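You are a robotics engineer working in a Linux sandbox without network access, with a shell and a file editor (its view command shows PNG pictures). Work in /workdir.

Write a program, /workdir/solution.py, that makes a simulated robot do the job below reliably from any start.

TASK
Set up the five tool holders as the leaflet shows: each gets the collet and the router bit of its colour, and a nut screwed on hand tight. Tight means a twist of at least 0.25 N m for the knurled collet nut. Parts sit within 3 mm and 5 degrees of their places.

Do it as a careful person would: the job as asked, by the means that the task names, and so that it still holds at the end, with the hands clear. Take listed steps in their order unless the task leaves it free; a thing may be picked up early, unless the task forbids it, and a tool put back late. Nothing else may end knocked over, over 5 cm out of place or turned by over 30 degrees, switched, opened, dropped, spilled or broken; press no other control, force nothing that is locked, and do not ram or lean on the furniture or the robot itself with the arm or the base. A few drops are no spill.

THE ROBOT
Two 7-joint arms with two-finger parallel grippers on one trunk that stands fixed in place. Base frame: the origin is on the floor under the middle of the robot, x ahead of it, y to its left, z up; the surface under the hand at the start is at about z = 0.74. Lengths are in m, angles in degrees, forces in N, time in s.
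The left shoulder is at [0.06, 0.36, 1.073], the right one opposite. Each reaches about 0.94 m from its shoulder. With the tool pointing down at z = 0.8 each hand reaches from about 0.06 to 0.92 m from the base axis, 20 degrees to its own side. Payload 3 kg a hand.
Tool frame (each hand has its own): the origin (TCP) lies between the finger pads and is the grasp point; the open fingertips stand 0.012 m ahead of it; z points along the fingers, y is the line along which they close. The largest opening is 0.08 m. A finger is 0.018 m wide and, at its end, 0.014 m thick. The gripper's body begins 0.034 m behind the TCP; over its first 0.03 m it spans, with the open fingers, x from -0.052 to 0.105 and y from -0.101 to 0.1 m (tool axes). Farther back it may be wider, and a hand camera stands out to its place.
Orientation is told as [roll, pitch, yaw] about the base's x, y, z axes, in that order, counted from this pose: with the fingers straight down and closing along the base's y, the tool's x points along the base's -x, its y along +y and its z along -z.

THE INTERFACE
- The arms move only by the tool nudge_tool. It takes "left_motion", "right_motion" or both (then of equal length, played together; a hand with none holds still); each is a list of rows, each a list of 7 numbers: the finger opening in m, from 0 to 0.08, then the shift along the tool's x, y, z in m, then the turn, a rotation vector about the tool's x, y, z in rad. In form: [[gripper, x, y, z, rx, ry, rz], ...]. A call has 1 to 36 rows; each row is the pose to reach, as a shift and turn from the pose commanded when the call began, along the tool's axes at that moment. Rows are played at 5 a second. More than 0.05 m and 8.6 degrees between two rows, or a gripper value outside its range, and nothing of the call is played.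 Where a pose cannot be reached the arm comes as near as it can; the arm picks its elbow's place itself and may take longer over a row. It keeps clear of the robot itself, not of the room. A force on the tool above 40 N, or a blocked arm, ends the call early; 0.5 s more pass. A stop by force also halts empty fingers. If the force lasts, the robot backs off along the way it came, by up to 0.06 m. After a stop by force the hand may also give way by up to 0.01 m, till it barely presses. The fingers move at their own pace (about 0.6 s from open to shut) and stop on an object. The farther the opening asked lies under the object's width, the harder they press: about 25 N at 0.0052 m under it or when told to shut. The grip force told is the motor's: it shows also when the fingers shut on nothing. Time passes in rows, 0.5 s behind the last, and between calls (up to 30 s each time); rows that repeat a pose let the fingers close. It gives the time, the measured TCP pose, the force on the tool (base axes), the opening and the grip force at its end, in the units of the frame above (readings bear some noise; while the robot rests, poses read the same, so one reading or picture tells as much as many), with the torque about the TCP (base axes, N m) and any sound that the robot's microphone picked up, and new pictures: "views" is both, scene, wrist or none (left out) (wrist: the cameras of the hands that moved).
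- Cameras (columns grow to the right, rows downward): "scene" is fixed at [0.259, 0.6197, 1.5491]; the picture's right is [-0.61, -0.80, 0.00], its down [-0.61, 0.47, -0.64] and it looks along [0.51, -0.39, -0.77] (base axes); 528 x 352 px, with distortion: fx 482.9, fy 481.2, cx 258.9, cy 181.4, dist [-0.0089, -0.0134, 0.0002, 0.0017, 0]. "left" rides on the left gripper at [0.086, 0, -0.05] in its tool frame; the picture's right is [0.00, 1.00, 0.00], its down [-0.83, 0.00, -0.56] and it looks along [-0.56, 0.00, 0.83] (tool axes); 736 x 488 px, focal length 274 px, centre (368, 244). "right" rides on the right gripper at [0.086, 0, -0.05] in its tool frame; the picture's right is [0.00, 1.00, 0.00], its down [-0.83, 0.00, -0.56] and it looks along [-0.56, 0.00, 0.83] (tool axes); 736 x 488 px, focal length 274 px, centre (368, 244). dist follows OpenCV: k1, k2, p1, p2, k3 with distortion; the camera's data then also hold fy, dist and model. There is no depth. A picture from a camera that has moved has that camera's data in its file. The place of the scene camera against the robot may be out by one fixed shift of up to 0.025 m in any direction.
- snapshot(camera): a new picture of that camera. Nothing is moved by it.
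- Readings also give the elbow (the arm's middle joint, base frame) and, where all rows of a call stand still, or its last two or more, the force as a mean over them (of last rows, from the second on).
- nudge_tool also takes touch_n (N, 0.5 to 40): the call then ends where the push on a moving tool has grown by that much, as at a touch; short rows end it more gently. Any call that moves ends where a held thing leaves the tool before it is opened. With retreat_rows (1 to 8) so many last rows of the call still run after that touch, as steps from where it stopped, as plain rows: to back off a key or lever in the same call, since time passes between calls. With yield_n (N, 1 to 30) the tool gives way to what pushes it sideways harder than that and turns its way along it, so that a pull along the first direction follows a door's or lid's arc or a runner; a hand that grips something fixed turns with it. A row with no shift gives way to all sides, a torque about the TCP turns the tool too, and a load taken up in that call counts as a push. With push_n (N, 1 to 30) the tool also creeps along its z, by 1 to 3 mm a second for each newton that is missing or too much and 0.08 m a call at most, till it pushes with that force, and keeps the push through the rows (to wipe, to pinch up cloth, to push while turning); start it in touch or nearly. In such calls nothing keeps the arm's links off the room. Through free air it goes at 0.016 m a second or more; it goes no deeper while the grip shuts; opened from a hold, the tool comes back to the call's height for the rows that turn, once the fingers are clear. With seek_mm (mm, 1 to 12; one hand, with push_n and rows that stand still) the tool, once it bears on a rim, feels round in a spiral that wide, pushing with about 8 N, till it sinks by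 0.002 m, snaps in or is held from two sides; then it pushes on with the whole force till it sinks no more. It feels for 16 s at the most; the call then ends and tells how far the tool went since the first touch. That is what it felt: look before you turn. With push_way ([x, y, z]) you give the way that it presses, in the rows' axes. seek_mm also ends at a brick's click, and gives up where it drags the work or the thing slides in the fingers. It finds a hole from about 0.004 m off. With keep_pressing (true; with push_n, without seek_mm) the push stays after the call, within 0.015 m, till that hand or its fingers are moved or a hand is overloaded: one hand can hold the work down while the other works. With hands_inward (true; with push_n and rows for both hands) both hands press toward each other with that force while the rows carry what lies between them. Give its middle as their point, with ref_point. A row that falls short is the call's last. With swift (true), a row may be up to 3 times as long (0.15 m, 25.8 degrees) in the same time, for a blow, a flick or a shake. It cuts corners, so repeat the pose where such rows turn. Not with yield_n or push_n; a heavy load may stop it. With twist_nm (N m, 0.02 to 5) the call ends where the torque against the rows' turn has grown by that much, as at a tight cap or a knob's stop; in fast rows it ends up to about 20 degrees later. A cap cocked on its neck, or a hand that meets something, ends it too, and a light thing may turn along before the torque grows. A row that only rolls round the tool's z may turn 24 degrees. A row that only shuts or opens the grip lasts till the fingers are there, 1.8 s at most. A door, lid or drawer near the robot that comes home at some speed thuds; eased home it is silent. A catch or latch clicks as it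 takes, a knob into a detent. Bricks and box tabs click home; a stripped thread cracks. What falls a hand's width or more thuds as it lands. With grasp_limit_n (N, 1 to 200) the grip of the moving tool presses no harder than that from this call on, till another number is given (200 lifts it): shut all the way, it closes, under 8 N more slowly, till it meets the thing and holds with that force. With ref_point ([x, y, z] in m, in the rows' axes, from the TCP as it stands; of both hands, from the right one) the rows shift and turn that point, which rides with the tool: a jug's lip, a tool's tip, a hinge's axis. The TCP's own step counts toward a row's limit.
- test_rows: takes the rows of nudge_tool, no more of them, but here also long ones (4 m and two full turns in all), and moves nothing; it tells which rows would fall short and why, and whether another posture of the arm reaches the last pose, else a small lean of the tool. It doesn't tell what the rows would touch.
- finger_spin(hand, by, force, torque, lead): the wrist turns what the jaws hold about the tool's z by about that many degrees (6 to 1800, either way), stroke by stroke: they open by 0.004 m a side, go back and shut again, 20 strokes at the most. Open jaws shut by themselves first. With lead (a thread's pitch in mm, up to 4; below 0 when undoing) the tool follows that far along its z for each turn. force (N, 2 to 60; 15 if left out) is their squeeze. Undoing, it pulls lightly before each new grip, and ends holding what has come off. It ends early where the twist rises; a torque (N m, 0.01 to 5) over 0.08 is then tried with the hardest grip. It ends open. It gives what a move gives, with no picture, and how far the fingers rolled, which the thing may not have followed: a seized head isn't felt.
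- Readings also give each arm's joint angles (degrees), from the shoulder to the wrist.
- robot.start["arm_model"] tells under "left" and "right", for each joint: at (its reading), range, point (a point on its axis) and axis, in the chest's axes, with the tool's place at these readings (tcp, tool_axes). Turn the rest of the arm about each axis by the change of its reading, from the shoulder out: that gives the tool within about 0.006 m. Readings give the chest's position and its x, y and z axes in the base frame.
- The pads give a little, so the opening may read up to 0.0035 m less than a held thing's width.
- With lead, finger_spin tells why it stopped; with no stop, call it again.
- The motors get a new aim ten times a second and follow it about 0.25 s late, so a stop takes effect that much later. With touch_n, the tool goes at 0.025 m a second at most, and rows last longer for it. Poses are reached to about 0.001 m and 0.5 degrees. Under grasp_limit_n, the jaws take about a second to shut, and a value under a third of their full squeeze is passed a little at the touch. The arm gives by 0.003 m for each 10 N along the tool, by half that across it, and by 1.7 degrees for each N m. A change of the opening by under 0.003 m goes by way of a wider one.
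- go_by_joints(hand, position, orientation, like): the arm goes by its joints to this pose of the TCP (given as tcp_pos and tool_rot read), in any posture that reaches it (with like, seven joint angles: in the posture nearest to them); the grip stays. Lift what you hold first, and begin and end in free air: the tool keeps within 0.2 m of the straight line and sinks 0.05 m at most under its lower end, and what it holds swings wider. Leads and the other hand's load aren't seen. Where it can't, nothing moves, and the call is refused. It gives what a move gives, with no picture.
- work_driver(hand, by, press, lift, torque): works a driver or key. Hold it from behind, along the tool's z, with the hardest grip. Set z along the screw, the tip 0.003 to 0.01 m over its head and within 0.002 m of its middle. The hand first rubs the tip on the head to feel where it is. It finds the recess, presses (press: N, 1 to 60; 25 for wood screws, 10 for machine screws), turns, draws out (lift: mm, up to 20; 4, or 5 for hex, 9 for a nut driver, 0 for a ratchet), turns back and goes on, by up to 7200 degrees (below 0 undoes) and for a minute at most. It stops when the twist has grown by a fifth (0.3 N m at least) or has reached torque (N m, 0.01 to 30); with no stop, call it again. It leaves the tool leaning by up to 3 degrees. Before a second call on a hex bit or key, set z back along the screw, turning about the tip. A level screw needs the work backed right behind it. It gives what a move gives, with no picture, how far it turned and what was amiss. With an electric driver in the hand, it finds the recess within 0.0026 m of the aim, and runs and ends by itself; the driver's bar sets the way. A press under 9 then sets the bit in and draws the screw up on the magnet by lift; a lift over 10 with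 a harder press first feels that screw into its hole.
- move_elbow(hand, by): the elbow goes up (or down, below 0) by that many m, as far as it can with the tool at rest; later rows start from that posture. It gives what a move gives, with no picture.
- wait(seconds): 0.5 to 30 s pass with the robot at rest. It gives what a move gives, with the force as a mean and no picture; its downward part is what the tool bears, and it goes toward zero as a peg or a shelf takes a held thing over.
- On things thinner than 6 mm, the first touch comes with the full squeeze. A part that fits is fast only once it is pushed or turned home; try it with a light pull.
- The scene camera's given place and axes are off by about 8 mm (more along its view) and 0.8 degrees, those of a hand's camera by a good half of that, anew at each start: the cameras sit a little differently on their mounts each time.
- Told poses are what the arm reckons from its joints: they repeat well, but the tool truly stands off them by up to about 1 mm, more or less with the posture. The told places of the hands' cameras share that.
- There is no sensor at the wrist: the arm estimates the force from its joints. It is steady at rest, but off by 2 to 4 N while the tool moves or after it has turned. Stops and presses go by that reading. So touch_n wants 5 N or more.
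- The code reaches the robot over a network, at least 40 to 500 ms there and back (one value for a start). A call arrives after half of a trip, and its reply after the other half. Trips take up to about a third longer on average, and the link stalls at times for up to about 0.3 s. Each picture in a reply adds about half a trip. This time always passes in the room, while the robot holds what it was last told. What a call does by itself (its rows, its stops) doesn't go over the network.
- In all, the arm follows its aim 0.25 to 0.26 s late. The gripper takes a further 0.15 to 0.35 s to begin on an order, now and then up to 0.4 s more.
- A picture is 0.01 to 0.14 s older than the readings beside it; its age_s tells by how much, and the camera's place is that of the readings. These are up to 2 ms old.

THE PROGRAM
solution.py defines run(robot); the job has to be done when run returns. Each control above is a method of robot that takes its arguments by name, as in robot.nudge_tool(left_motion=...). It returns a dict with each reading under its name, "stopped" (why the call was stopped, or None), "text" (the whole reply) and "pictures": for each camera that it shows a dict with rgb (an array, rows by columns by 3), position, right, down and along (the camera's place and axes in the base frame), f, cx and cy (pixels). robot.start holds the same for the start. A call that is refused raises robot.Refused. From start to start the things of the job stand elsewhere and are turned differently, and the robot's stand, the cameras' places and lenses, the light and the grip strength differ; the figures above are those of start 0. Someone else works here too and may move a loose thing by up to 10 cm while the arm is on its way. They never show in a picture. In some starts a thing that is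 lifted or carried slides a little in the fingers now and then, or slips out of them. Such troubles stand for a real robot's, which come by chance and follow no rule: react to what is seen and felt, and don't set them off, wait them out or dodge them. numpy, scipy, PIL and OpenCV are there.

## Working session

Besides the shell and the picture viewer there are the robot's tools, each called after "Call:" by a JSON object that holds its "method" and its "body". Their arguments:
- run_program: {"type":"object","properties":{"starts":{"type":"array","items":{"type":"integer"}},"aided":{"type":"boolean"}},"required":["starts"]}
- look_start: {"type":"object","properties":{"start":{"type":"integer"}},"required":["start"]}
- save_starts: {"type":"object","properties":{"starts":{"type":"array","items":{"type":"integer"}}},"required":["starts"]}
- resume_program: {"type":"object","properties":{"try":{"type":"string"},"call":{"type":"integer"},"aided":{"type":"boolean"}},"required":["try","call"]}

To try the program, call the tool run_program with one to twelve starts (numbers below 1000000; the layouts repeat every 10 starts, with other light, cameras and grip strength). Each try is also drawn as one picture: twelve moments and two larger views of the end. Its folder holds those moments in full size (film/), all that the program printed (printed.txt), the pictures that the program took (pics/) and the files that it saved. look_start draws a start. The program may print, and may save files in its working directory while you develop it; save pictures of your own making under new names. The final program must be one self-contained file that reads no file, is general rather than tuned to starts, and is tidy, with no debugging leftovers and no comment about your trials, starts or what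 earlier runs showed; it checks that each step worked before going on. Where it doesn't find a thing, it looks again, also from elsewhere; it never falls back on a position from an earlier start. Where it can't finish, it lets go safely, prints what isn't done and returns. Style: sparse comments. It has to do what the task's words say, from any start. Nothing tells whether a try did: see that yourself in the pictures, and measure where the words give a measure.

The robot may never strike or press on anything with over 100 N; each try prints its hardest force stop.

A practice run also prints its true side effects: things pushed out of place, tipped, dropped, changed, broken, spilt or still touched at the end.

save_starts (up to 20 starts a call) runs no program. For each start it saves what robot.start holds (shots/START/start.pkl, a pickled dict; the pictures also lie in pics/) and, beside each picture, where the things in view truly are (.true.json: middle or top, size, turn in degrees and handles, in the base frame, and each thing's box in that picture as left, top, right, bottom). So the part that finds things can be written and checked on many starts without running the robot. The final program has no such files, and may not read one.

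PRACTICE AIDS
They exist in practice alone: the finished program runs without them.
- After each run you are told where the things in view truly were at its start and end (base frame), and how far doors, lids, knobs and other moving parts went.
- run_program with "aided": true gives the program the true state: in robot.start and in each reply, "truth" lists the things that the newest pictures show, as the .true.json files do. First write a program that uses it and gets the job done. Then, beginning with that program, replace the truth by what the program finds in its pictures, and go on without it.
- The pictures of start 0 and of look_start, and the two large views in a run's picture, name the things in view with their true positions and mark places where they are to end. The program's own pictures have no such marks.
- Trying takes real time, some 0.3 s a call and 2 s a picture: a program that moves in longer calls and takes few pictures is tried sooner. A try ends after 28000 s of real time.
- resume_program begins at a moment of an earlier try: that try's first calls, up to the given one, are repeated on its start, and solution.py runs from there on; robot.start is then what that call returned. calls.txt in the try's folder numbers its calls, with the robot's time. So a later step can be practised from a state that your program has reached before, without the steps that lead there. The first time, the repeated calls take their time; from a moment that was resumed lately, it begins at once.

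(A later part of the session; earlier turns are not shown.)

```bash
cd /workdir && cat src/c_*.py src/d_*.py
```

```text
# Pictures

FINISHES = [*HUES, 'black', 'wood', 'paper', 'mat']
CAMERA = np.array([0.0862, 0, -0.0503])
PAD_EDGES = [([.0088, .043, .0098], [.0088, .048, .0098]), ([.0088, .0493, .007], [.0088, .0493, -.003])]


def ramp(value, zero, one):
    return np.clip((value - zero) / (one - zero), 0, 1)


def sample(image, pixels, border=0, mode=cv2.INTER_LINEAR):
    return cv2.remap(image, np.clip(pixels, -9, 9999).astype(np.float32), None, mode, borderValue=border)


def likeness(rgb, finish):
    """How much each pixel looks like a finish, for colours scaled to the mat's brightness."""
    hue, sat, value = cv2.split(cv2.cvtColor(rgb, cv2.COLOR_RGB2HSV))
    green = (rgb[..., 1] - (rgb[..., 0] + rgb[..., 2]) / 2) / (value + 0.05)
    off = abs((hue - HUES.get(finish, 35) + 180) % 360 - 180)
    vivid = sat * np.maximum(1, value / (1 if finish == 'green' else 1.5))  # glare pales a colour but leaves its chroma
    if finish == 'green':
        return ramp(off, 40, 25) * ramp(vivid, .27, .43) * ramp(value, .25, .45)
    if finish == 'blue':
        return ramp(off, 40, 20) * ramp(vivid, .3, .52) * ramp(value, .2, .4)
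    if finish == 'red':
        return ramp(abs((hue + 185) % 360 - 180), 21, 16) * ramp(vivid, .3, .55) * ramp(value, .2, .4)
    if finish in HUES:
        floor = .38 + .14 * ramp(abs(hue - 35), 9, 5) - .14 * ramp(abs(hue - 35), 6, 10) * ramp(value, 1.6, 2.4)
        return ramp(off, 14, 9) * ramp(sat, floor, floor + .2) * ramp(value, .25, .5)
    if finish == 'wood':
        return ramp(off, 12, 8) * ramp(sat, .18, .28) * ramp(sat, .72, .6)
    if finish == 'mat':
        return ramp(green, .04, .1) * ramp(sat, .45, .33) * ramp(value, .3, .45)
    grey = ramp(green, .1, .04) * ramp(sat, .38, .24)
    if finish == 'black':
        return np.maximum(ramp(value, .58, .34) * ramp(sat * value, .25, .15), grey * ramp(value, 1.2, .85))
    if finish == 'paper':
        return grey * ramp(value, 1.0, 1.4)
    return grey * ramp(value, .3, .6)


class View:
    """A hand camera's picture with the pose it was taken from."""

    def __init__(self, picture, pose, opening):
        self.picture, self.pose, self.opening = picture, pose, opening
        self.rgb, self.f = picture['rgb'], picture['f']
        self.middle = np.array([picture['cx'], picture['cy']]) - 0.5
        self.white = np.ones(3)
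        self.place(np.zeros(6))

    def place(self, mount):
        axes = np.column_stack([self.picture[k] for k in ('right', 'down', 'along')])
        self.origin = self.pose.p + self.pose.R @ (CAMERA + mount[:3])
        self.axes = axes @ turn(mount[3:])

    def project(self, points):
        q = (points - self.origin) @ self.axes
        return q[..., :2] / np.maximum(q[..., 2:], 1e-3) * self.f + self.middle

    def project_tool(self, points):
        return self.project(self.pose.p + points @ self.pose.R.T)

    def rays(self, pixels):
        return np.c_[(pixels - self.middle) / self.f, np.ones(len(pixels))] @ self.axes.T

    def unhidden(self, margin=5):
        """Mask of the pixels that the hand itself does not cover."""
        mask = np.ones(self.rgb.shape[:2], np.uint8)
        for box in hand_boxes(self.opening)[:7]:
            corners = np.clip(self.project_tool(box.surface()), -3000, 3000)
            cv2.fillConvexPoly(mask, cv2.convexHull(corners.astype(np.int32)), 0)
        return cv2.erode(mask, np.ones((2 * margin + 1,) * 2))

    @cached_property
    def mask(self):
        return self.unhidden()

    def sees(self, points):
        return sample(self.mask, self.project(points).reshape(1, -1, 2))[0] > 0

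    @cached_property
    def scale(self):
        """Factors that take out the colour cast and bring the mat to a brightness of 1."""
        small = (self.rgb[::6, ::6] / self.white / 85).astype(np.float32)
        mat = small[likeness(small, 'mat') > 0.5, 1]
        return (1 / (self.white * 85 * (np.median(mat) if len(mat) > 200 else 1))).astype(np.float32)

    def colours(self, pixels):
        return sample(self.rgb, pixels) * self.scale

    @cached_property
    def labels(self):
        """Per pixel: 0 if hidden, 1 if nothing known, else 2 + the index of its finish."""
        rgb = cv2.GaussianBlur(self.rgb * self.scale, (0, 0), 0.6)
        labels = np.ones_like(self.mask)
        for i, finish in reversed(list(enumerate(FINISHES))):
            labels[likeness(rgb, finish) > 0.5] = 2 + i
        return labels * self.mask


def matched_features(views):
    sift = cv2.SIFT_create(2500, contrastThreshold=0.012, enable_precise_upscale=True)
    found = []
    for view in views:
        keys, codes = sift.detectAndCompute(cv2.cvtColor(view.rgb, cv2.COLOR_RGB2GRAY), view.unhidden(35))
        if len(keys) > 10:
            found.append((view, np.array([k.pt for k in keys]), np.sqrt(codes / (codes.sum(1)[:, None] + 1))))
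    for (a, at_a, codes_a), (b, at_b, codes_b) in combinations(found, 2):
        pairs = [(m.queryIdx, m.trainIdx) for m, n in cv2.BFMatcher().knnMatch(codes_a, codes_b, k=2)
                 if m.distance < 0.75 * n.distance]
        if len(pairs) >= 8:
            i, j = np.transpose(pairs)
            close = abs(epipolar_error(a, b, at_a[i], at_b[j])) < 15
            yield a, b, at_a[i][close], at_b[j][close]


def epipolar_error(a, b, pixels_a, pixels_b):
    rays_a, rays_b, baseline = a.rays(pixels_a), b.rays(pixels_b), b.origin - a.origin
    plane_a, plane_b = np.cross(baseline, rays_b), np.cross(baseline, rays_a)
    slope = np.c_[plane_a @ a.axes[:, :2], plane_b @ b.axes[:, :2]]
    return a.f * (rays_a * plane_a).sum(1) / np.linalg.norm(slope, axis=1)


def pad_marks(views):
    """Edges of the black finger pads, as (point on the tool, normal in the picture, offset along it)."""
    brightest = np.log(np.sort([v.rgb.max(2) for v in views], 0)[-4:].mean(0) + 5).astype(np.float32)
    steps = np.arange(-14, 14, 0.1)
    for side, (a, b) in product((1, -1), PAD_EDGES):
        edge = np.linspace(a, b, 15) * [1, side, 1]
        line = views[0].project_tool(edge)
        normal = unit((line[-1] - line[0])[::-1] * [1, -1])
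        normal *= -np.sign(normal[1])
        profile = sample(brightest, line[:, None] + steps[:, None] * normal).mean(0)
        rise = np.gradient(cv2.GaussianBlur(profile[None], (0, 0), 8)[0])
        yield edge[7], normal, line[7] @ normal + steps[rise.argmax()]


def calibrate(views):
    """The camera's true seat on the hand, from matches between views and from the pads; and its white."""
    pairs, marks = list(matched_features(views)), []
    spread = np.repeat([0.004, 0.008], 3)

    def errors(mount):
        for view in views:
            view.place(mount)
        pads = [np.mean([v.project_tool(p) for v in views], 0) @ n - offset for p, n, offset in marks]
        return np.concatenate([*(epipolar_error(*p) for p in pairs), np.repeat(pads, 12), 0.3 * mount / spread])

    mount = np.zeros(6)
    for stage in range(2):
        for width in (4, 1.5, 0.5):
            mount = least_squares(errors, mount, loss='cauchy', f_scale=width, x_scale=spread).x
        errors(mount)
        marks = list(pad_marks(views))
    finger = np.array(list(product([.0105], [-.055, -.053, .053, .055], [-.018, -.016, -.014])))
    white = np.mean([sample(v.rgb, v.project_tool(finger)[None])[0] for v in views], (0, 1))
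    return mount, white / white.mean()



# Fitting a part's pose

class Patch:
    """What one view shows around a point, redrawn as by a camera aimed at that point."""

    def __init__(self, view, point, part, solids, pixel):
        self.origin, self.axes = view.origin, basis(unit(point - view.origin))
        away = np.linalg.norm(point - view.origin)
        self.half = int((part.size + abs(part.head) + 0.014) / pixel)
        self.f, self.pixel, self.weight = away / pixel, pixel, 1 / away
        n = 2 * self.half + 1

        def rays(count):
            u, v = np.meshgrid(*[(np.arange(count) + 0.5) * n / count - 0.5 - self.half] * 2)
            return np.dstack([u / self.f, v / self.f, np.ones_like(u)]) @ self.axes.T

        pixels = view.project(self.origin + rays(n))
        along = self.origin + rays(32)[..., None, :] * (away - np.arange(-0.028, min(0.15, away), 0.006))[:, None]
        alike = [s for s in solids if s.colour == part.colour and (s.kind != 'holder' or point[2] < RIM - 0.005)]
        gaps = np.minimum(distance_to(solids, along[:, :, 6:], 0.008).min(-1),
                          distance_to(alike, along[:, :, :6], 0.008).min(-1))
        self.open = (cv2.resize(gaps, (n, n)) > 0.0015) & (sample(view.mask, pixels) > 0)
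        rgb = view.colours(pixels)
        self.own = likeness(rgb, part.colour) * self.open
        steel = cv2.morphologyEx(likeness(rgb, 'steel'), cv2.MORPH_TOPHAT, np.ones((int(0.028 / pixel),) * 2))
        self.gains = [(2 * self.own - 1 if finish == part.colour else 0.35 * steel - 0.1 - 0.3 * self.own)
                      * self.open for finish, _ in part.sections]
        smooth = cv2.GaussianBlur(np.log(rgb + 0.15), (0, 0), 1.0)
        dx, dy = (cv2.Sobel(smooth, -1, *order, scale=1 / 8) for order in ((1, 0), (0, 1)))
        strength = (dx * dx + dy * dy).mean(-1) + 0.04 ** 2
        self.edges = np.dstack([(dy * dy - dx * dx).mean(-1), -2 * (dx * dy).mean(-1)])
        self.edges *= (self.open * 2.5 / strength ** 0.8)[..., None].astype(np.float32)

    def project(self, points):
        q = (points - self.origin) @ self.axes
        return q[..., :2] / q[..., 2:] * self.f + self.half

    def draw(self, part, points):
        """Masks of the part's sections as this view would see them."""
        drawing = np.zeros(self.own.shape, np.uint8)
        pixels = np.rint(self.project(points) * 16).astype(np.int32)
        ends = np.cumsum([0] + [len(CIRCLE) * len(rings) for _, rings in part.sections])
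        order = range(len(part.sections))
        for i in order if (self.origin - part.at(part.head)) @ part.axis > 0 else reversed(order):
            cv2.fillConvexPoly(drawing, cv2.convexHull(pixels[ends[i]:ends[i + 1]]), i + 1, shift=4)
        return [(drawing == i + 1).view(np.uint8) for i in order]

    def lines(self, part, points):
        """Pieces of the part's outline and of the bore in its visible end, as pairs of pixels."""
        if part.kind == 'bit':
            side = unit(cross(part.axis, self.origin - part.centre))
            return self.project(np.array([[part.at(h) + s * r * side for h, r in part.profile[:2]] for s in (1, -1)]))
        loops = [cv2.convexHull(np.float32(self.project(points)))[:, 0]]
        for end, sign in ((0, -1), (-1, 1)):
            height = part.profile[end, 0]
            if sign * unit(self.origin - part.at(height)) @ part.axis > 0.25:
                circle = CIRCLE @ basis(part.axis).T
                loops.append(self.project(part.at(height) + part.bores[end] * circle))
        return np.concatenate([loop[np.arange(len(loop))[:, None] - (0, 1)] for loop in loops])

    def score(self, part, points):
        area = sum(cv2.mean(gain, mask)[0] * cv2.countNonZero(mask)
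                   for gain, mask in zip(self.gains, self.draw(part, points)))
        lines = self.lines(part, points)
        way = lines[:, 1] - lines[:, 0]
        along = np.linspace(0, 1, 41 if part.kind == 'bit' else 11)[1::2, None]
        found = sample(self.edges, lines[:, :1] + along * way[:, None]).mean(1)
        dx, dy = way.T
        length = ((found[:, 0] * (dx * dx - dy * dy) + found[:, 1] * 2 * dx * dy) / (np.hypot(dx, dy) + 1e-6)).sum()
        return 1e4 * self.pixel * (area * self.pixel * (0.4 if part.kind == 'nut' else 1) + 0.002 * length)


class Fit:
    """Compares poses of a part with what several views show near a point."""

    def __init__(self, part, point, views, solids, pixel=0.0006):
        self.patches = [Patch(view, point, part, solids, pixel) for view in views]
        self.weights = np.array([p.weight for p in self.patches]) / sum(p.weight for p in self.patches)

    def score(self, part):
        points = part.points()
        sunk = max(0, TABLE - points[:, 2].min() - 0.002)
        return self.weights @ [patch.score(part, points) for patch in self.patches] - sunk / 0.004

    def quality(self, part):
        """Share of the part's outline that has its colour, less the share of a rim around it that has."""
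        points, k = part.points(), [finish for finish, _ in part.sections].index(part.colour)
        sums = np.zeros((2, 2))
        for patch in self.patches:
            inside = patch.draw(part, points)[k]
            rim = cv2.dilate(inside, np.ones((15, 15))) - cv2.dilate(inside, np.ones((5, 5)))
            sums += [[(patch.own * m).sum(), (patch.open * m).sum() + 40] for m in (inside, rim)]
        return sums[0, 0] / sums[0, 1] - sums[1, 0] / sums[1, 1]

    def refine(self, part, freedom, step=0.002, rounds=300):
        """Best pose nearby; freedom names which of x, y, z, t(ilt) and h(eading) may change."""
        head, sideways = part.at(part.head), basis(part.axis)[:, :2]
        free = np.eye(5)[['xyzth'.index(name) for name in freedom]] * step

        def pose(x):
            x = np.clip(x @ free, -0.012, 0.012)
            axis = unit(part.axis + sideways @ x[3:] * 50)
            return part.posed(head + x[:3] - part.head * axis, axis)

        simplex = np.vstack([np.zeros(len(free)), np.eye(len(free)) - 0.3])
        return pose(minimize(lambda x: -self.score(pose(x)), simplex[0], method='Nelder-Mead',
                             options=dict(initial_simplex=simplex, xatol=0.04, fatol=1, maxfev=rounds)).x)


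def in_sight(point, origin, solids):
    way = unit(origin - point)
    return way[2] > 0.5 and distance_to(solids, point + np.arange(0.01, 0.15, 0.006)[:, None] * way).min() > 0


def best_views(views, point, count, solids=()):
    """Near, steep and clear views of a point, from directions that differ."""
    usable = [v for v in views if v.sees(point + 0.012 * CIRCLE[::6]).all() and in_sight(point, v.origin, solids)]
    chosen = []

    def cost(view):
        way = view.origin - point
        apart = min([angle(unit(way), unit(c.origin - point)) for c in chosen] + [40])
        return np.linalg.norm(way) / unit(way)[2] ** 0.5 * (2 - apart / 40)

    while usable and len(chosen) < count:
        chosen.append(min(usable, key=cost))
        usable.remove(chosen[-1])
    return chosen


def directions(step):
    for tilt in range(0, 181, step):
        for heading in np.linspace(0, 360, int(360 / step * np.sin(np.radians(tilt))) + 1, endpoint=False):
            yield about(UP, heading) @ about(Y, tilt) @ UP


def fit_part(part, point, views, solids):
    """Pose of a part whose coloured section is near a point, however it lies; with its score and quality."""
    fit, rough = Fit(part, point, views, solids), Fit(part, point, views, solids, pixel=0.0014)
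    upright = rough.refine(part.posed(point - part.head * UP, UP), 'xyz', 0.003, 60)
    head = (point + upright.at(part.head)) / 2 if rough.score(upright) > 0 else point.copy()
    head[2] = max(head[2], TABLE + 0.008)
    starts = []
    for guess in sorted((part.posed(head - part.head * a, a) for a in directions(18)), key=rough.score)[::-1]:
        if len(starts) < 2 and all(abs(guess.axis @ s.axis) < 0.75 for s in starts):
            starts.append(rough.refine(guess, 'xyzth', 0.003, 90))
    best = max(starts, key=rough.score)
    flipped = rough.refine(best.posed(best.at(2 * part.head), -best.axis), 'xyzth', 0.003, 90)
    options = [(1.0, fit.refine(max(best, flipped, key=rough.score), 'xyzth', rounds=200)),
               (1.06, fit.refine(upright, 'xyz'))]
    for pose, tilt in product((upright, best, flipped), RESTS[part.kind]):
        rest = pose.resting(tilt)
        if np.linalg.norm(rest.at(part.head) - pose.at(part.head)) < 0.007 and (
                angle(rest.axis, pose.axis) < 20 or pose is upright and tilt == 180):
            options.append((1.15, fit.refine(rest, 'xyh' if tilt % 180 else 'xy')))
    best = max(options, key=lambda option: option[0] * fit.score(option[1]))[1]
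    return best, fit.score(best), fit.quality(best)


# Finding things

class Votes:
    """For a grid of points over the table, the share of views in which each has each finish."""
    STEP = 0.004

    def __init__(self, views, low=(0.44, -0.7), high=(1.04, 0.9)):
        self.low = np.r_[low[:2], TABLE]
        self.shape = (*np.rint((high[:2] - self.low[:2]) / self.STEP).astype(int), 40)
        self.level = level = self.point(np.moveaxis(np.indices((*self.shape[:2], 1)), 0, -1)[:, :, 0])
        counts = np.zeros((len(FINISHES) + 1, *self.shape), np.uint16)
        for view in views:
            away = np.linalg.norm(view.origin - level, axis=-1)
            weight = (ramp((view.origin[2] - TABLE) / away, 0.4, 0.8) * 7 / away).astype(np.uint8)
            lens = np.array([[view.f, 0, view.middle[0]], [0, view.f, view.middle[1]], UP]) @ view.axes.T
            labels = np.dstack([cv2.warpPerspective(
                view.labels, lens @ np.c_[self.STEP * Y, self.STEP * X, self.point((0, 0, k)) - view.origin],
                self.shape[1::-1], flags=cv2.INTER_NEAREST | cv2.WARP_INVERSE_MAP) for k in range(self.shape[2])])
            for i, count in enumerate(counts):
                count += (labels == i + 1) * weight[..., None]
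        self.share = dict(zip(FINISHES, counts[1:] / np.maximum(counts.sum(0), 40).astype(np.float32)))

    def point(self, index):
        return self.low + self.STEP * np.asarray(index)

    def layer(self, finish, height):
        return self.share[finish][..., round((height - TABLE) / self.STEP)]

    def peaks(self, finish, solids):
        """Places on the table or near a known solid where views agree on a finish, the clearest first."""
        share = self.share[finish].copy()
        where = np.argwhere(share > 0.15)
        if len(where):
            gaps = distance_to(solids, self.point(where), 0.075)
            share[tuple(where[(gaps < 0.004) | (gaps > 0.07) & (where[:, 2] > 13)].T)] = 0
        width, apart, least = ((9, 9, 5), 9, 0.55) if finish == 'black' else (3, 11, 0.25)
        share = ndimage.uniform_filter(share ** 2, width, mode='constant')
        share = ndimage.gaussian_filter(share, 0.8, mode='constant') ** 0.5
        tops = np.argwhere((share == ndimage.maximum_filter(share, apart)) & (share > least))
        return [self.point(t) for t in sorted(tops, key=lambda t: -share[tuple(t)])]


def find_mat(votes):
    """Outline of the table."""
    _, regions, stats, _ = cv2.connectedComponentsWithStats(np.uint8(votes.layer('mat', TABLE) > 0.6))
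    if len(stats) < 2:
        raise Trouble('the table is not in sight')
    cells = np.argwhere(regions == 1 + stats[1:, cv2.CC_STAT_AREA].argmax())
    middle, sides, heading = cv2.minAreaRect(np.float32(cells))
    return Box(votes.point((*middle, 0)), np.r_[votes.STEP * np.array(sides) / 2, 1], about(UP, heading))


def rings_in(image, radius, width):
    """How well each pixel is the middle of a bright ring."""
    reach = int(radius + 6 * width)
    off = np.hypot(*np.mgrid[-reach:reach + 1, -reach:reach + 1]) - radius
    narrow, wide = np.exp(-(off / width) ** 2), np.exp(-(off / width / 2.2) ** 2)
    return cv2.filter2D(image, -1, narrow / narrow.sum() - wide / wide.sum())


def find_rim(point, views):
    grid = point + np.moveaxis(np.mgrid[-70:71, -70:71, :1], 0, -1)[:, :, 0] * 0.0005
    grey = np.mean([np.log(v.colours(v.project(grid)).mean(-1) + 0.3) for v in views], 0)
    near = np.linalg.norm(grid - point, axis=-1) < 0.007
    return grid[near][rings_in(grey, 36, 3.2)[near].argmax()]


def find_rack(votes, views, table):
    """The five holders, told by their coloured bands, and the boxes of the rack under them."""
    rims = {}
    for colour in HUES:
        point = votes.level[table][rings_in(votes.layer(colour, BAND).clip(0, 0.4), 4.6, 1.3)[table].argmax()]
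        point = np.r_[point[:2], RIM]
        rims[colour] = find_rim(point, best_views(views, point, 10) or views)
    colours = sorted(rims, key=lambda c: rims[c][1])
    steps, centres = np.arange(-2, 3)[:, None] * PITCH, np.array([rims[c] for c in colours])
    middle, along = centres.mean(0), unit((steps * centres).sum(0) * [1, 1, 0])
    if abs(centres - middle - steps * along).max() > 0.004:
        raise Trouble('the five holders are not in sight')
    R, foot = np.c_[np.cross(along, UP), along, UP], np.r_[middle[:2], TABLE]
    labels = [Box(foot + R @ (-.031, s, .027), (.002, .036, .013), R, c) for c, s in zip(colours, steps[:, 0])]
    return ([Part('holder', c, np.r_[middle[:2], BAND] + s * along) for c, s in zip(colours, steps)],
            [Box(foot, (.033, .209, .046), R), Box(foot, (.036, .225, .005), R), *labels])


def regions_of(votes, mask, least):
    count, regions, stats, _ = cv2.connectedComponentsWithStats(np.uint8(mask))
    return [regions == i for i in range(1, count) if stats[i, cv2.CC_STAT_AREA] * votes.STEP ** 2 > least]


def find_blocks(votes, table):
    """Boxes around the wooden things; each ends at the height where views begin to see past it."""
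    wood = (votes.share['wood'] > 0.25) & (votes.share['mat'] < 0.12)
    wood = ndimage.binary_opening(ndimage.binary_closing(wood, np.ones((5, 5, 1))), np.ones((3, 3, 1)))
    for region in regions_of(votes, wood[..., 3] & table, 0.001):
        top = np.flatnonzero(wood[region].mean(0) > 0.85).max()
        cells = np.argwhere(ndimage.binary_dilation(region, iterations=3))
        face = ndimage.grey_closing(votes.share['wood'][..., top], 7)[tuple(cells.T)]
        face -= 0.72 * np.percentile(face, 80)

        def box(x):
            return Box(votes.point((*x[:2], 0)), votes.STEP * np.r_[x[2:4] / 2, top + 0.5], about(UP, x[4]))

        start = np.hstack(cv2.minAreaRect(np.float32(np.argwhere(region))))
        yield box(minimize(lambda x: face @ np.tanh(box(x).distance(votes.level[tuple(cells.T)]) / 0.002), start,
                           method='Nelder-Mead', options=dict(initial_simplex=start - np.eye(6, 5), xatol=0.1)).x)


def find_leaflets(votes, free):
    """Boxes that lean back from the lower edge of each standing leaflet."""
    paper = ndimage.binary_closing(free & (votes.layer('paper', TABLE) > 0.4), np.ones((3, 3)))
    for region in regions_of(votes, ndimage.binary_opening(paper, np.ones((5, 5))), 0.003):
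        columns = np.flatnonzero(region.any(0))
        edge = np.float32(np.c_[region.argmax(0)[columns], columns])
        dx, dy, x, y = cv2.fitLine(edge, cv2.DIST_L1, 0, 0.01, 0.01).ravel()
        along = np.array([dx, dy, 0]) * np.sign(dy)
        span = (edge - (x, y)) @ along[:2] * votes.STEP
        R = about(along, 33) @ np.c_[np.cross(along, UP), along, UP]
        half = np.array([0.06, np.ptp(span) / 2 + 0.004, 0.17])
        yield Box(votes.point((x, y, 0)) + R @ [half[0] - 0.002, (span.min() + span.max()) / 2, half[2]], half, R)


class World:
    """What is known of the table and the things on it."""

    def __init__(self, views):
        votes = Votes(views)
        self.mat = find_mat(votes)
        self.table = distance_to([self.mat], votes.level) < -0.01
        self.holders, self.rack = find_rack(votes, views, self.table)
        self.others, self.parts = [], []
        self.update(views, votes)

    def solids(self, but=None):
        return [*self.holders, *self.rack, *self.others, *(p for p in self.parts if p is not but)]

    def missing(self, colour):
        kinds = [p.kind for p in self.parts if p.colour == colour]
        return ['nut'] * (len(kinds) < 5) if colour == 'black' else [k for k in ('collet', 'bit') if k not in kinds]

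    def is_complete(self):
        return len(self.parts) == len(SEATS) * len(self.holders)

    def loose(self, kind):
        return [p for p in self.parts if p.kind == kind and not p.holder]

    def fitted(self, kind, holder):
        return next((p for p in self.parts if p.kind == kind and p.holder is holder), None)

    def shows(self, part, views):
        """Whether the part is still where it was; the place of a loose one is brought up to date."""
        views = best_views(views, part.at(part.head), 4, self.rack)
        if not views:
            return False
        fit = Fit(part, part.at(part.head), views, self.solids(part))
        found = fit.refine(part, 'xy')
        shift, ray = found.centre - part.centre, unit(views[0].origin - part.at(part.head))
        shift -= (shift @ ray) * ray
        if fit.quality(found) < 0.4 or np.linalg.norm(shift) > 0.004:
            return False
        if part.kind == 'nut' and fit.score(found) < fit.score(found.posed(found.centre, -found.axis)):
            return False
        if not part.holder:
            part.centre = part.centre + shift * [0.5, 0.5, 0]
        return True

    def refit(self, part, views):
        self.parts.remove(part)
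        found, _, quality = fit_part(part, part.at(part.head), views, self.solids())
        if quality < 0.42:
            raise Trouble(f'the {part} is not where it was thought to be')
        part.centre, part.axis = found.centre, found.axis
        self.add(part)

    def add(self, part):
        """Takes note of a part, and of whether it sits in its place."""
        part.holder = None
        for holder in self.holders:
            seat = seat_of(part.kind, holder)
            if part.is_like(seat) and part.colour == seat.colour and part.kind == self.next_for(holder):
                part.centre, part.axis, part.holder = seat.centre, seat.axis, holder
        self.parts.append(part)

    def next_for(self, holder):
        return next((kind for kind in SEATS if not self.fitted(kind, holder)), None)

    def update(self, views, votes):
        behind = self.table & (distance_to(self.rack, votes.level, 0.05) > 0.04)
        self.others = [*find_blocks(votes, self.table), *find_leaflets(votes, behind)]
        self.parts = [p for p in self.parts if p.holder or p.tilt() < 1 and self.shows(p, views)]
        self.search(views, votes)

    def search(self, views, votes):
        """Adds those of the missing parts that the views show."""
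        for colour in ('black', *HUES):
            tried = [np.zeros(3)]
            while self.missing(colour) and len(tried) < 12:
                point = next((p for p in votes.peaks(colour, self.solids()) if distance_to([self.mat], p) < 0.02
                              and np.linalg.norm(p - tried, axis=1).min() > 0.015), None)
                if point is None:
                    break
                tried.append(point)
                chosen = best_views(views, point, 4, self.solids())
                if len(chosen) > 1:
                    part, _, quality = max((fit_part(Part(kind, colour, point), point, chosen, self.solids())
                                            for kind in self.missing(colour)), key=lambda found: found[1])
                    if quality > (0.5 if colour == 'black' else 0.42) and self.bears(part):
                        self.add(part)

    def bears(self, part):
        """Whether a part can be where it seems to be: it neither floats nor is sunk in the rack."""
        points = part.points()
        gap = min(part.lowest() - TABLE, distance_to(self.solids(part), (points + points[::-1, None]) / 2).min())
        return gap < 0.012 and distance_to(self.rack, part.at(part.head)) > 0.003
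```

```bash
cd /workdir && cat src/e_*.py src/f_*.py
```

```text
# The arms

OPEN = 0.08
CLEAR, WRIST_GAP, BODY_GAP, FINGER_GAP = 0.015, 0.01, 0.004, 0.0012
WRIST = np.vstack([Box((.022, 0, -.22), (.066, .046, .06)).surface(0.014),
                   *(np.array([.088, y, -.21]) + 0.053 * CIRCLE[:, [0, 2, 1]] for y in np.arange(-.13, .05, .014))])


@lru_cache(None)
def hand_cloud(opening, spacing=0.005):
    """Points on the hand, and the gap that each has to keep."""
    clouds = [box.surface(spacing * (1 if i < 6 else 1.7)) for i, box in enumerate(hand_boxes(opening))]
    return np.vstack(clouds), np.repeat([FINGER_GAP] * 6 + [BODY_GAP] * 8, [len(c) for c in clouds])


class Arm:
    def __init__(self, robot, name):
        self.robot, self.name, self.side = robot, name, 1 if name == 'left' else -1
        self.shoulder = robot.start['chest position'] + np.array([0.06, 0.36 * self.side, 0])
        self.home = Pose(np.array([0.45, 0.38 * self.side, TABLE + 0.3]), hand_frame())
        self.mount, self.white, self.grip, self.held_width = np.zeros(6), np.ones(3), OPEN, 0
        self.read(robot.start)

    def read(self, reply):
        def value(key):
            return np.array(reply[f'{self.name}_{key}'], float)

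        R = Rotation.from_euler('xyz', value('tool_rot'), degrees=True).as_matrix() @ hand_frame()
        self.pose, self.width = Pose(value('tcp_pos'), R), float(value('width'))
        self.force, self.torque = value('force'), value('wrist_torque')
        return reply

    def bearing(self, point):
        way = point - self.shoulder
        return np.degrees(np.arctan2(way[..., 1], way[..., 0]))

    def twist(self, pose):
        """About where the last joint stands; like overreach and effort, this also takes many poses at once."""
        R = pose.R
        yaw = np.degrees(np.arctan2(-R[..., 1, 0] - R[..., 0, 1], R[..., 1, 1] - R[..., 0, 0]))
        return ((yaw - self.bearing(pose.p)) * self.side + 225) % 360 - 225

    def overreach(self, pose):
        """How much too far from the shoulder the wrist would be."""
        z = pose.R[..., 2]
        way = pose.p - 0.2104 * z - self.shoulder
        along = (way * z).sum(-1)
        return np.hypot(along, np.sqrt(abs((way * way).sum(-1) - along ** 2)) - 0.088) - 0.715

    def effort(self, pose):
        over, twist, tilt = self.overreach(pose), self.twist(pose), np.arccos(np.clip(-pose.R[..., 2, 2], -1, 1))
        possible = (over < 0) & (-195 < twist) & (twist < 105) & (tilt < np.radians(72))
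        return np.where(possible, abs(twist) / 250 + tilt ** 2 + ramp(over, -0.025, 0), np.inf)

    def split(self, pose):
        """A pose as place, lean and yaw."""
        return np.r_[pose.p, swing(-UP, pose.R[:, 2]), self.bearing(pose.p) + self.side * self.twist(pose)]

    def wrist(self, pose):
        """Points on the wrist, for an elbow that stands upright."""
        z = pose.R[:, 2]
        way = pose.p - 0.2104 * z - self.shoulder
        bend = np.degrees(np.arccos(min(1, 1 + self.overreach(pose) / 0.72)))
        y = unit(cross(about(unit(cross(UP, way)), 12 + 0.9 * bend) @ way, z))
        return pose.p + WRIST @ [cross(y, z), self.side * y, z]

    def within_reach(self, pose):
        while self.overreach(pose) > 0:
            pose = shifted(pose, 0.003 * unit((self.shoulder - pose.p) * [1, 1, 0]))
        return pose

    def between(self, a, b, step=0.04, degrees=7.5):
        u, v = self.split(a), self.split(b)
        d = v - u
        count = max(np.linalg.norm(d[:3]) / step, (np.degrees(np.linalg.norm(d[3:6])) + abs(d[6])) / degrees)
        return [Pose(w[:3], hand_frame(w[6], w[3:6])) for w in np.linspace(u, v, int(count) + 2)[1:]]

    def rows(self, poses):
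        p, R = self.pose
        rows, turned = [], np.zeros(3)
        for pose in poses:
            short = Rotation.from_matrix(R.T @ pose.R).as_rotvec()
            turned = min((short, short - 2 * np.pi * unit(short)), key=lambda v: np.linalg.norm(v - turned))
            rows.append(np.r_[self.grip, (pose.p - p) @ R, turned].tolist())
        return {f'{self.name}_motion': rows}

    def reaches(self, pose):
        above = self.within_reach(shifted(pose, 0.06 * UP))
        reply = self.robot.test_rows(**self.rows(self.between(self.pose, above, 0.1, 20) + [pose]))
        return 'short' not in reply['text']

    def play(self, poses, **options):
        """Goes through the poses; tells why the arm stopped early, if it did."""
        for i in range(0, len(poses), 22):
            stopped = self.read(self.robot.nudge_tool(**self.rows(poses[i:i + 22]), **options))['stopped']
            if self.held_width and self.width < self.held_width / 2:
                self.held_width = 0
                raise Trouble('the part slipped out of the fingers')
            if stopped:
                return stopped

    def move(self, *poses, step=0.04):
        """A move through free air; a small error at its end is made up for."""
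        path = [q for a, b in zip((self.pose, *poses), poses) for q in self.between(a, b, step)]
        for rest in (path, path[-1:], path[-1:]):
            stopped = self.play(rest)
            if stopped or self.error(path[-1]) > 0.01:
                raise Trouble(stopped or f'the {self.name} arm fell short')
            if self.error(path[-1]) < 0.0015:
                return

    def error(self, pose):
        return np.linalg.norm(self.pose.p - pose.p)

    def feel(self, pose, force=7, step=0.003):
        """A slow move that ends at a touch; tells whether there was one."""
        return bool(self.play(self.between(self.pose, pose, step), touch_n=force))

    def stay(self, rows=1, **options):
        return self.read(self.robot.nudge_tool(**{f'{self.name}_motion': [[self.grip] + [0] * 6] * rows}, **options))

        self.grip, self.held_width = opening, 0
        self.stay(2)

    def look(self):
        view = View(self.stay(views='wrist')['pictures'][self.name], self.pose, self.width)
        view.place(self.mount)
        view.white = self.white
        return view

    def follow(self, course, points, solids, span, step):
        """Goes along a course as low as keeps the points clear, bridging dips of less than that span."""
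        course = [self.lifted(pose, points, solids) for pose in course]
        heights = ndimage.maximum_filter1d([pose.p[2] for pose in course], 3)
        heights = ndimage.grey_closing(np.pad(heights, span), span)[span:-span]
        route = [self.within_reach(shifted(pose, (z - pose.p[2]) * UP)) for pose, z in zip(course, heights)]
        self.move(route[0], *route, route[-1], course[-1], step=step)

    def cloud(self):
        return hand_cloud(round(max(self.width, self.grip), 2), 0.008)[0]

    def travel(self, goal, solids):
        """Goes up, across and down to the goal, or as near above it as keeps the hand clear."""
        self.follow([self.pose, *self.between(self.pose, goal, 0.015, 6)], self.cloud(), solids, 99, 0.025)

    def carry(self, goal, world, load):
        """The same with a load, gently and round things rather than over them: a part that falls far rolls away."""
        points, cell = np.vstack([self.cloud(), load]), 0.012
        grid = np.moveaxis(np.mgrid[0.3:1.1:cell, -0.8:1:cell, TABLE:TABLE + 0.3:0.008], 0, -1)
        tops = np.where(distance_to(world.solids(), grid) < CLEAR + 0.004, grid[..., 2], TABLE + CLEAR).max(-1)
        turns, places, risks = [self.pose.R] + [pose.R for pose in self.between(self.pose, goal, 9, 12)], [], []
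        for R in turns:
            cloud, place = points @ R.T, grid[:, :, 0].copy()
            cloud = cloud[cloud[:, 2].argsort()]
            for offset, lowest in zip(*np.unique(np.rint(cloud[:, :2] / cell).astype(int), True, axis=0)):
                place[..., 2] = np.maximum(place[..., 2], np.roll(tops, -offset, (0, 1)) - cloud[lowest, 2])
            fall = place[..., 2] + (load @ R[2]).min() - TABLE
            edge = ramp(distance_to([world.mat], place), -0.14, 0)
            places.append(place)
            risks.append((fall + 0.025) * (1 + 4 * edge) + (self.overreach(Pose(place, R)) > 0))
        ends = [(k, *np.rint((pose.p - grid[0, 0, 0])[:2] / cell).astype(int))
                for k, pose in ((0, self.pose), (len(turns) - 1, goal))]
        course = [Pose(places[k][i, j] - 0.008 * UP, turns[k]) for k, i, j in cheapest_way(np.array(risks), *ends)]
        self.follow([self.pose, *course[1:-1], goal], points, world.solids(), 3, 0.018)

    def lifted(self, pose, points, solids):
        while True:
            pose = self.within_reach(pose)
            cloud = np.vstack([pose.p + points @ pose.R.T, self.wrist(pose)])
            missing = CLEAR - min(cloud[:, 2].min() - TABLE, distance_to(solids, cloud, CLEAR).min())
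            if missing < 0.001 or pose.p[2] > TABLE + 0.35:
                return pose
            pose = shifted(pose, max(missing, 0.006) * UP)

    def park(self, solids):
        self.travel(self.home, solids)
        with suppress(self.robot.Refused):
            self.read(self.robot.go_by_joints(hand=self.name, position=self.home.p.tolist(), orientation=[0, 0, 0],
                                              like=[-3, -19, 0, 142, 0, 57, -3]))


# Choosing how to move a part

Stance = namedtuple('Stance', 'cost pose')
Move = namedtuple('Move', 'cost arm grasp pick place goal')
NO_STANCE = Stance(np.inf, None)
GRIP_HEIGHTS = {'collet': {0.016: 0, 0.003: 1}, 'bit': {0.024: 0, 0.036: 0.7, -0.008: 3, -0.035: 3.5},
                'nut': {0.015: 0, 0.005: 0, -0.008: 1}}
RELEASE_GAPS = {'collet': 0.02, 'bit': 0.02, 'nut': 0.011}


class Grasp:
    """A pose of the hand in a part's frame. Met askew, a lying part swings round to it as the fingers shut."""

    def __init__(self, part, cost, pose, width, room, skew):
        self.cost, self.pose, self.skew = cost + 0.8 * (room < 0.02) + abs(skew) / 20, pose, skew
        self.width, self.approach = round(width, 3), about(X, skew) @ pose.R
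        self.opening = round((width + room + 0.018 * abs(np.sin(np.radians(skew)))) / np.cos(np.radians(skew)), 3)
        self.held = part.posed(-pose.p @ pose.R, pose.R[2])

    def fits(self, part):
        points, gaps = hand_cloud(self.opening)
        return self.opening <= OPEN and (part.distance(self.pose.p + points @ self.approach.T) > gaps).all()


@lru_cache(None)
def grasps_for(kind, colour):
    """The ways to hold a part, the plainest first."""
    part, grasps, squarely = Part(kind, colour, np.zeros(3)), [], [(0.02, 0), (0.01, 0)]
    pitches = [a for a in range(-175, 181, 5) if a % 10 == 0 or abs(a) < 60]
    for (height, cost), pitch, aside in product(GRIP_HEIGHTS[kind].items(), pitches, (0, .003, .006, .0085, .011)):
        if not aside or 20 <= abs(pitch) <= 160 and (kind == 'bit' or aside < 0.007):
            pose = Pose(height * UP + aside * np.sign(pitch) * X, about(Y, pitch) @ hand_frame())
            radius = part.profile[0, 1] if kind == 'bit' and height < 0 else part.radius
            askew = [(0.007, a) for a in (30, -30, 55, -55) if kind == 'bit' and aside and 50 <= abs(pitch) <= 130]
            grasps += [Grasp(part, cost + abs(pitch) / 60 + 150 * aside, pose, 2 * radius, *way)
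                       for way in squarely + askew]
    for a, aside, way in product((90, -90), (0.003, 0.007), squarely) if kind != 'bit' else ():
        R = about(X, a)
        grasps.append(Grasp(part, 3.5 + 150 * aside, Pose(-aside * R[:, 2], R), part.top - part.bottom, *way))
    return sorted((grasp for grasp in grasps if grasp.fits(part)), key=lambda grasp: grasp.cost)


@lru_cache(None)
def release_gap(grasp, kind, holder):
    """How far short of its seat the hand has to let go of a part."""
    points, gaps = map(np.concatenate, zip(hand_cloud(grasp.width), hand_cloud(grasp.opening)))
    points = seat_of(kind, holder).centre + grasp.pose.p + points @ grasp.pose.R.T
    stack = [holder, *(seat_of(below, holder) for below in list(SEATS)[:list(SEATS).index(kind)])]
    return next((gap for gap in np.linspace(0.001, RELEASE_GAPS[kind], 6) if slack(stack, points + gap * UP, gaps)), None)


def slack(solids, points, gaps):
    """How many times over the points keep their gaps, up to 3, or 0; a solid in the way is tried first next time."""
    least = 3
    for k, solid in enumerate(solids):
        least = min(least, (solid.distance(points) / gaps).min())
        if least < 1:
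            solids.insert(0, solids.pop(k))
            return 0
    return least


def behind(part, way):
    """Poses of the shut fingertips for pushing a part that way, the most upright first."""
    if abs(way @ part.axis) > 0.5:
        aims = [part.at(-np.sign(way @ part.axis) * part.top) + s * cross(way, UP) for s in (0, .005, -.005, .01, -.01)]
    else:
        aims = [part.at(h) for h in sorted(np.arange(0.005 + part.bottom, part.top, 0.005), key=abs)]
    for lean, yaw, aim in product((0, 15, -15, 30, -30, 45, -45), range(0, 360, 30), aims):
        R = hand_frame(yaw, np.radians(lean) * about(UP, yaw) @ Y)
        tips = np.vstack([box.surface(0.005) for box in hand_boxes(0)[:6]]) @ R.T if aim is aims[0] else tips
        line = np.r_[aim[:2], part.lowest() + 0.002 - tips[:, 2].min()] - np.arange(0.07, 0, -0.002)[:, None] * way
        clear = distance_to([part], line[:, None] + tips).min(1) > 0.002
        yield Pose(line[clear.argmin() - 1], R)


class Planner:
    """Finds an arm and a grasp that take a part from one pose to another among some solids."""

    def __init__(self, arms, solids, refused, limit=np.inf):
        self.arms, self.solids, self.refused, self.limit, self.stances = arms, solids, refused, limit, {}

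    def is_refused(self, arm, pose):
        return any(arm is other and np.linalg.norm(pose.p - bad.p) < 0.025 and abs(pose.R - bad.R).max() < near
                   for other, bad, near in self.refused)

    def stance(self, arm, grasp, part, placing):
        """The best turn of a grasp about the part's axis."""
        key = arm.name, grasp, placing, *part.centre, *part.axis
        known = self.stances.get(key)
        if not known or known.pose and self.is_refused(arm, known.pose):
            known = self.stances[key] = self.find_stance(arm, grasp, part, placing)
        return known

    def find_stance(self, arm, grasp, part, placing):
        seating = placing and part.holder
        gap = release_gap(grasp, part.kind, part.holder) if seating else 0.002 * placing
        if gap is None or grasp.skew and (seating or abs(part.tilt() - 90) > 10):
            return NO_STANCE
        frames = basis(part.axis) @ SPINS
        poses = Pose(part.centre + gap * UP + frames @ grasp.pose.p,
                     frames @ (grasp.pose.R if placing else grasp.approach))
        corners, gaps = hand_cloud(grasp.opening, 1.0)
        costs = arm.effort(poses) + 50 * gap + 3 * abs(poses.R[:, 2, 1])
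        costs[(poses.p[:, 2:] + poses.R[:, 2] @ corners.T - gaps).min(1) < TABLE] = np.inf
        solids = [s for s in self.solids if np.linalg.norm(s.centre - part.centre) < s.size + 0.25
                  and s is not part and not (seating and s.holder is part.holder)]
        points, gaps = hand_cloud(grasp.opening)
        best = NO_STANCE
        for i in np.argsort(costs):
            pose = Pose(poses.p[i], poses.R[i])
            if costs[i] >= min(best.cost - 0.1, self.limit - grasp.cost):
                break
            if (room := slack(solids, pose.p + points @ pose.R.T, gaps)) and not self.is_refused(arm, pose):
                if grasp.skew:
                    room = min(room, slack(solids, pose.p + grasp.held.cloud() @ pose.R.T, FINGER_GAP))
                if room := min(room, slack(solids, arm.wrist(pose), WRIST_GAP)):
                    best = min(best, Stance(costs[i] + 0.4 * (3 - room), pose), key=lambda stance: stance.cost)
        return best

    def cheapest_move(self, start, goal):
        best, limit = None, self.limit
        for grasp, arm in product(grasps_for(start.kind, start.colour), self.arms):
            if grasp.cost >= limit - 0.2:
                break
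            if grasp.cost + self.stance(arm, grasp, *((goal, True) if goal.holder else (start, False))).cost < limit:
                pick, place = self.stance(arm, grasp, start, False), self.stance(arm, grasp, goal, True)
                if grasp.cost + pick.cost + place.cost < limit:
                    limit = grasp.cost + pick.cost + place.cost
                    best = Move(limit, arm, grasp, pick.pose, place.pose, goal)
        return best

    def move(self, start, goal):
        """The cheapest move that the robot confirms it can reach, or None."""
        while move := self.cheapest_move(start, goal):
            short = [(move.arm, pose, 0.08) for pose in (move.pick, move.place) if not move.arm.reaches(pose)]
            if not short:
                return move
            self.refused += short

    def free_spots(self, part, holder, mat):
        """Roomy places on the table that are near the part, its holder and both arms."""
        grid = np.mgrid[0.5:0.9:0.015, -0.6:0.7:0.015, :1].reshape(3, -1).T + (TABLE + 0.015) * UP
        room = np.minimum(distance_to(self.solids, grid, 0.085), -mat.distance(grid))
        cost = (np.linalg.norm(grid - part.centre, axis=1) + np.linalg.norm(grid - holder.centre, axis=1)
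                + np.max([np.linalg.norm(grid - arm.shoulder, axis=1) for arm in self.arms], 0) - 12 * room)
        cost[room < 0.05] = np.inf
        for _ in range(5):
            spot = grid[cost.argmin()]
            if cost.min() < np.inf:
                yield spot
            cost[np.linalg.norm(grid - spot, axis=1) < 0.09] = np.inf

    def relay(self, part, holder, mat, suits):
        """A move to the first resting pose on the table that suits, or None."""
        tilts = {'collet': (0, 82, 108, 180), 'bit': (88,), 'nut': (0, 90, 100, 180)}[part.kind]
        for tilt, spot in product(tilts, list(self.free_spots(part, holder, mat))):
            for heading in (180, 150, 210, 0) if tilt % 180 else (0,):
                rest = part.posed(spot, about(UP, heading) @ X).resting(tilt)
                rest.centre[:2] = spot[:2]
                differs = np.linalg.norm(rest.centre - part.centre) > 0.04 or angle(rest.axis, part.axis) > 45
                if differs and self.cheapest_move(part, rest) and suits(rest) and (move := self.move(part, rest)):
                    return move

    def is_free(self, arm, pose, solids):
        points, gaps = hand_cloud(0)
        return (slack(solids, pose.p + points @ pose.R.T, gaps) and arm.effort(pose) < np.inf
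                and slack(solids, arm.wrist(pose), WRIST_GAP) and not self.is_refused(arm, pose))

    def shove(self, arm, part, mat):
        """The ends of the stroke by which the shut fingertips best bring a part into the open, or None."""
        solids = [s for s in self.solids if np.linalg.norm(s.centre - part.centre) < s.size + 0.4]
        walls, lengths = [s for s in solids if s.kind == 'box'], np.arange(0, 0.25, 0.005)
        best, most = None, 0.002
        for heading in (0, 180, 90, 270, 70, 110, 250, 290):
            way = about(UP, heading) @ basis(part.axis)[:, 1]
            steps = lengths[:, None] * way
            places = part.centre + steps
            room = np.minimum(distance_to(walls, places, 0.075), -mat.distance(places))
            room -= np.maximum(np.linalg.norm(places - arm.shoulder, axis=1), 0.86)
            gains = room - room[0] - 0.1 * lengths
            gains[np.cumsum(distance_to(solids, part.cloud() + steps[:, None]).min(1) < -0.002) > 0] = 0
            for start in islice((q for q in behind(part, way) if self.is_free(arm, q, solids)), 3 * (gains.max() > most)):
                for step, gain in zip(steps, gains[:gains.argmax() + 1]):
                    if not self.is_free(arm, shifted(start, step), solids):
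                        break
                    if gain > most:
                        best, most = (start, shifted(start, step)), gain
        return best
```

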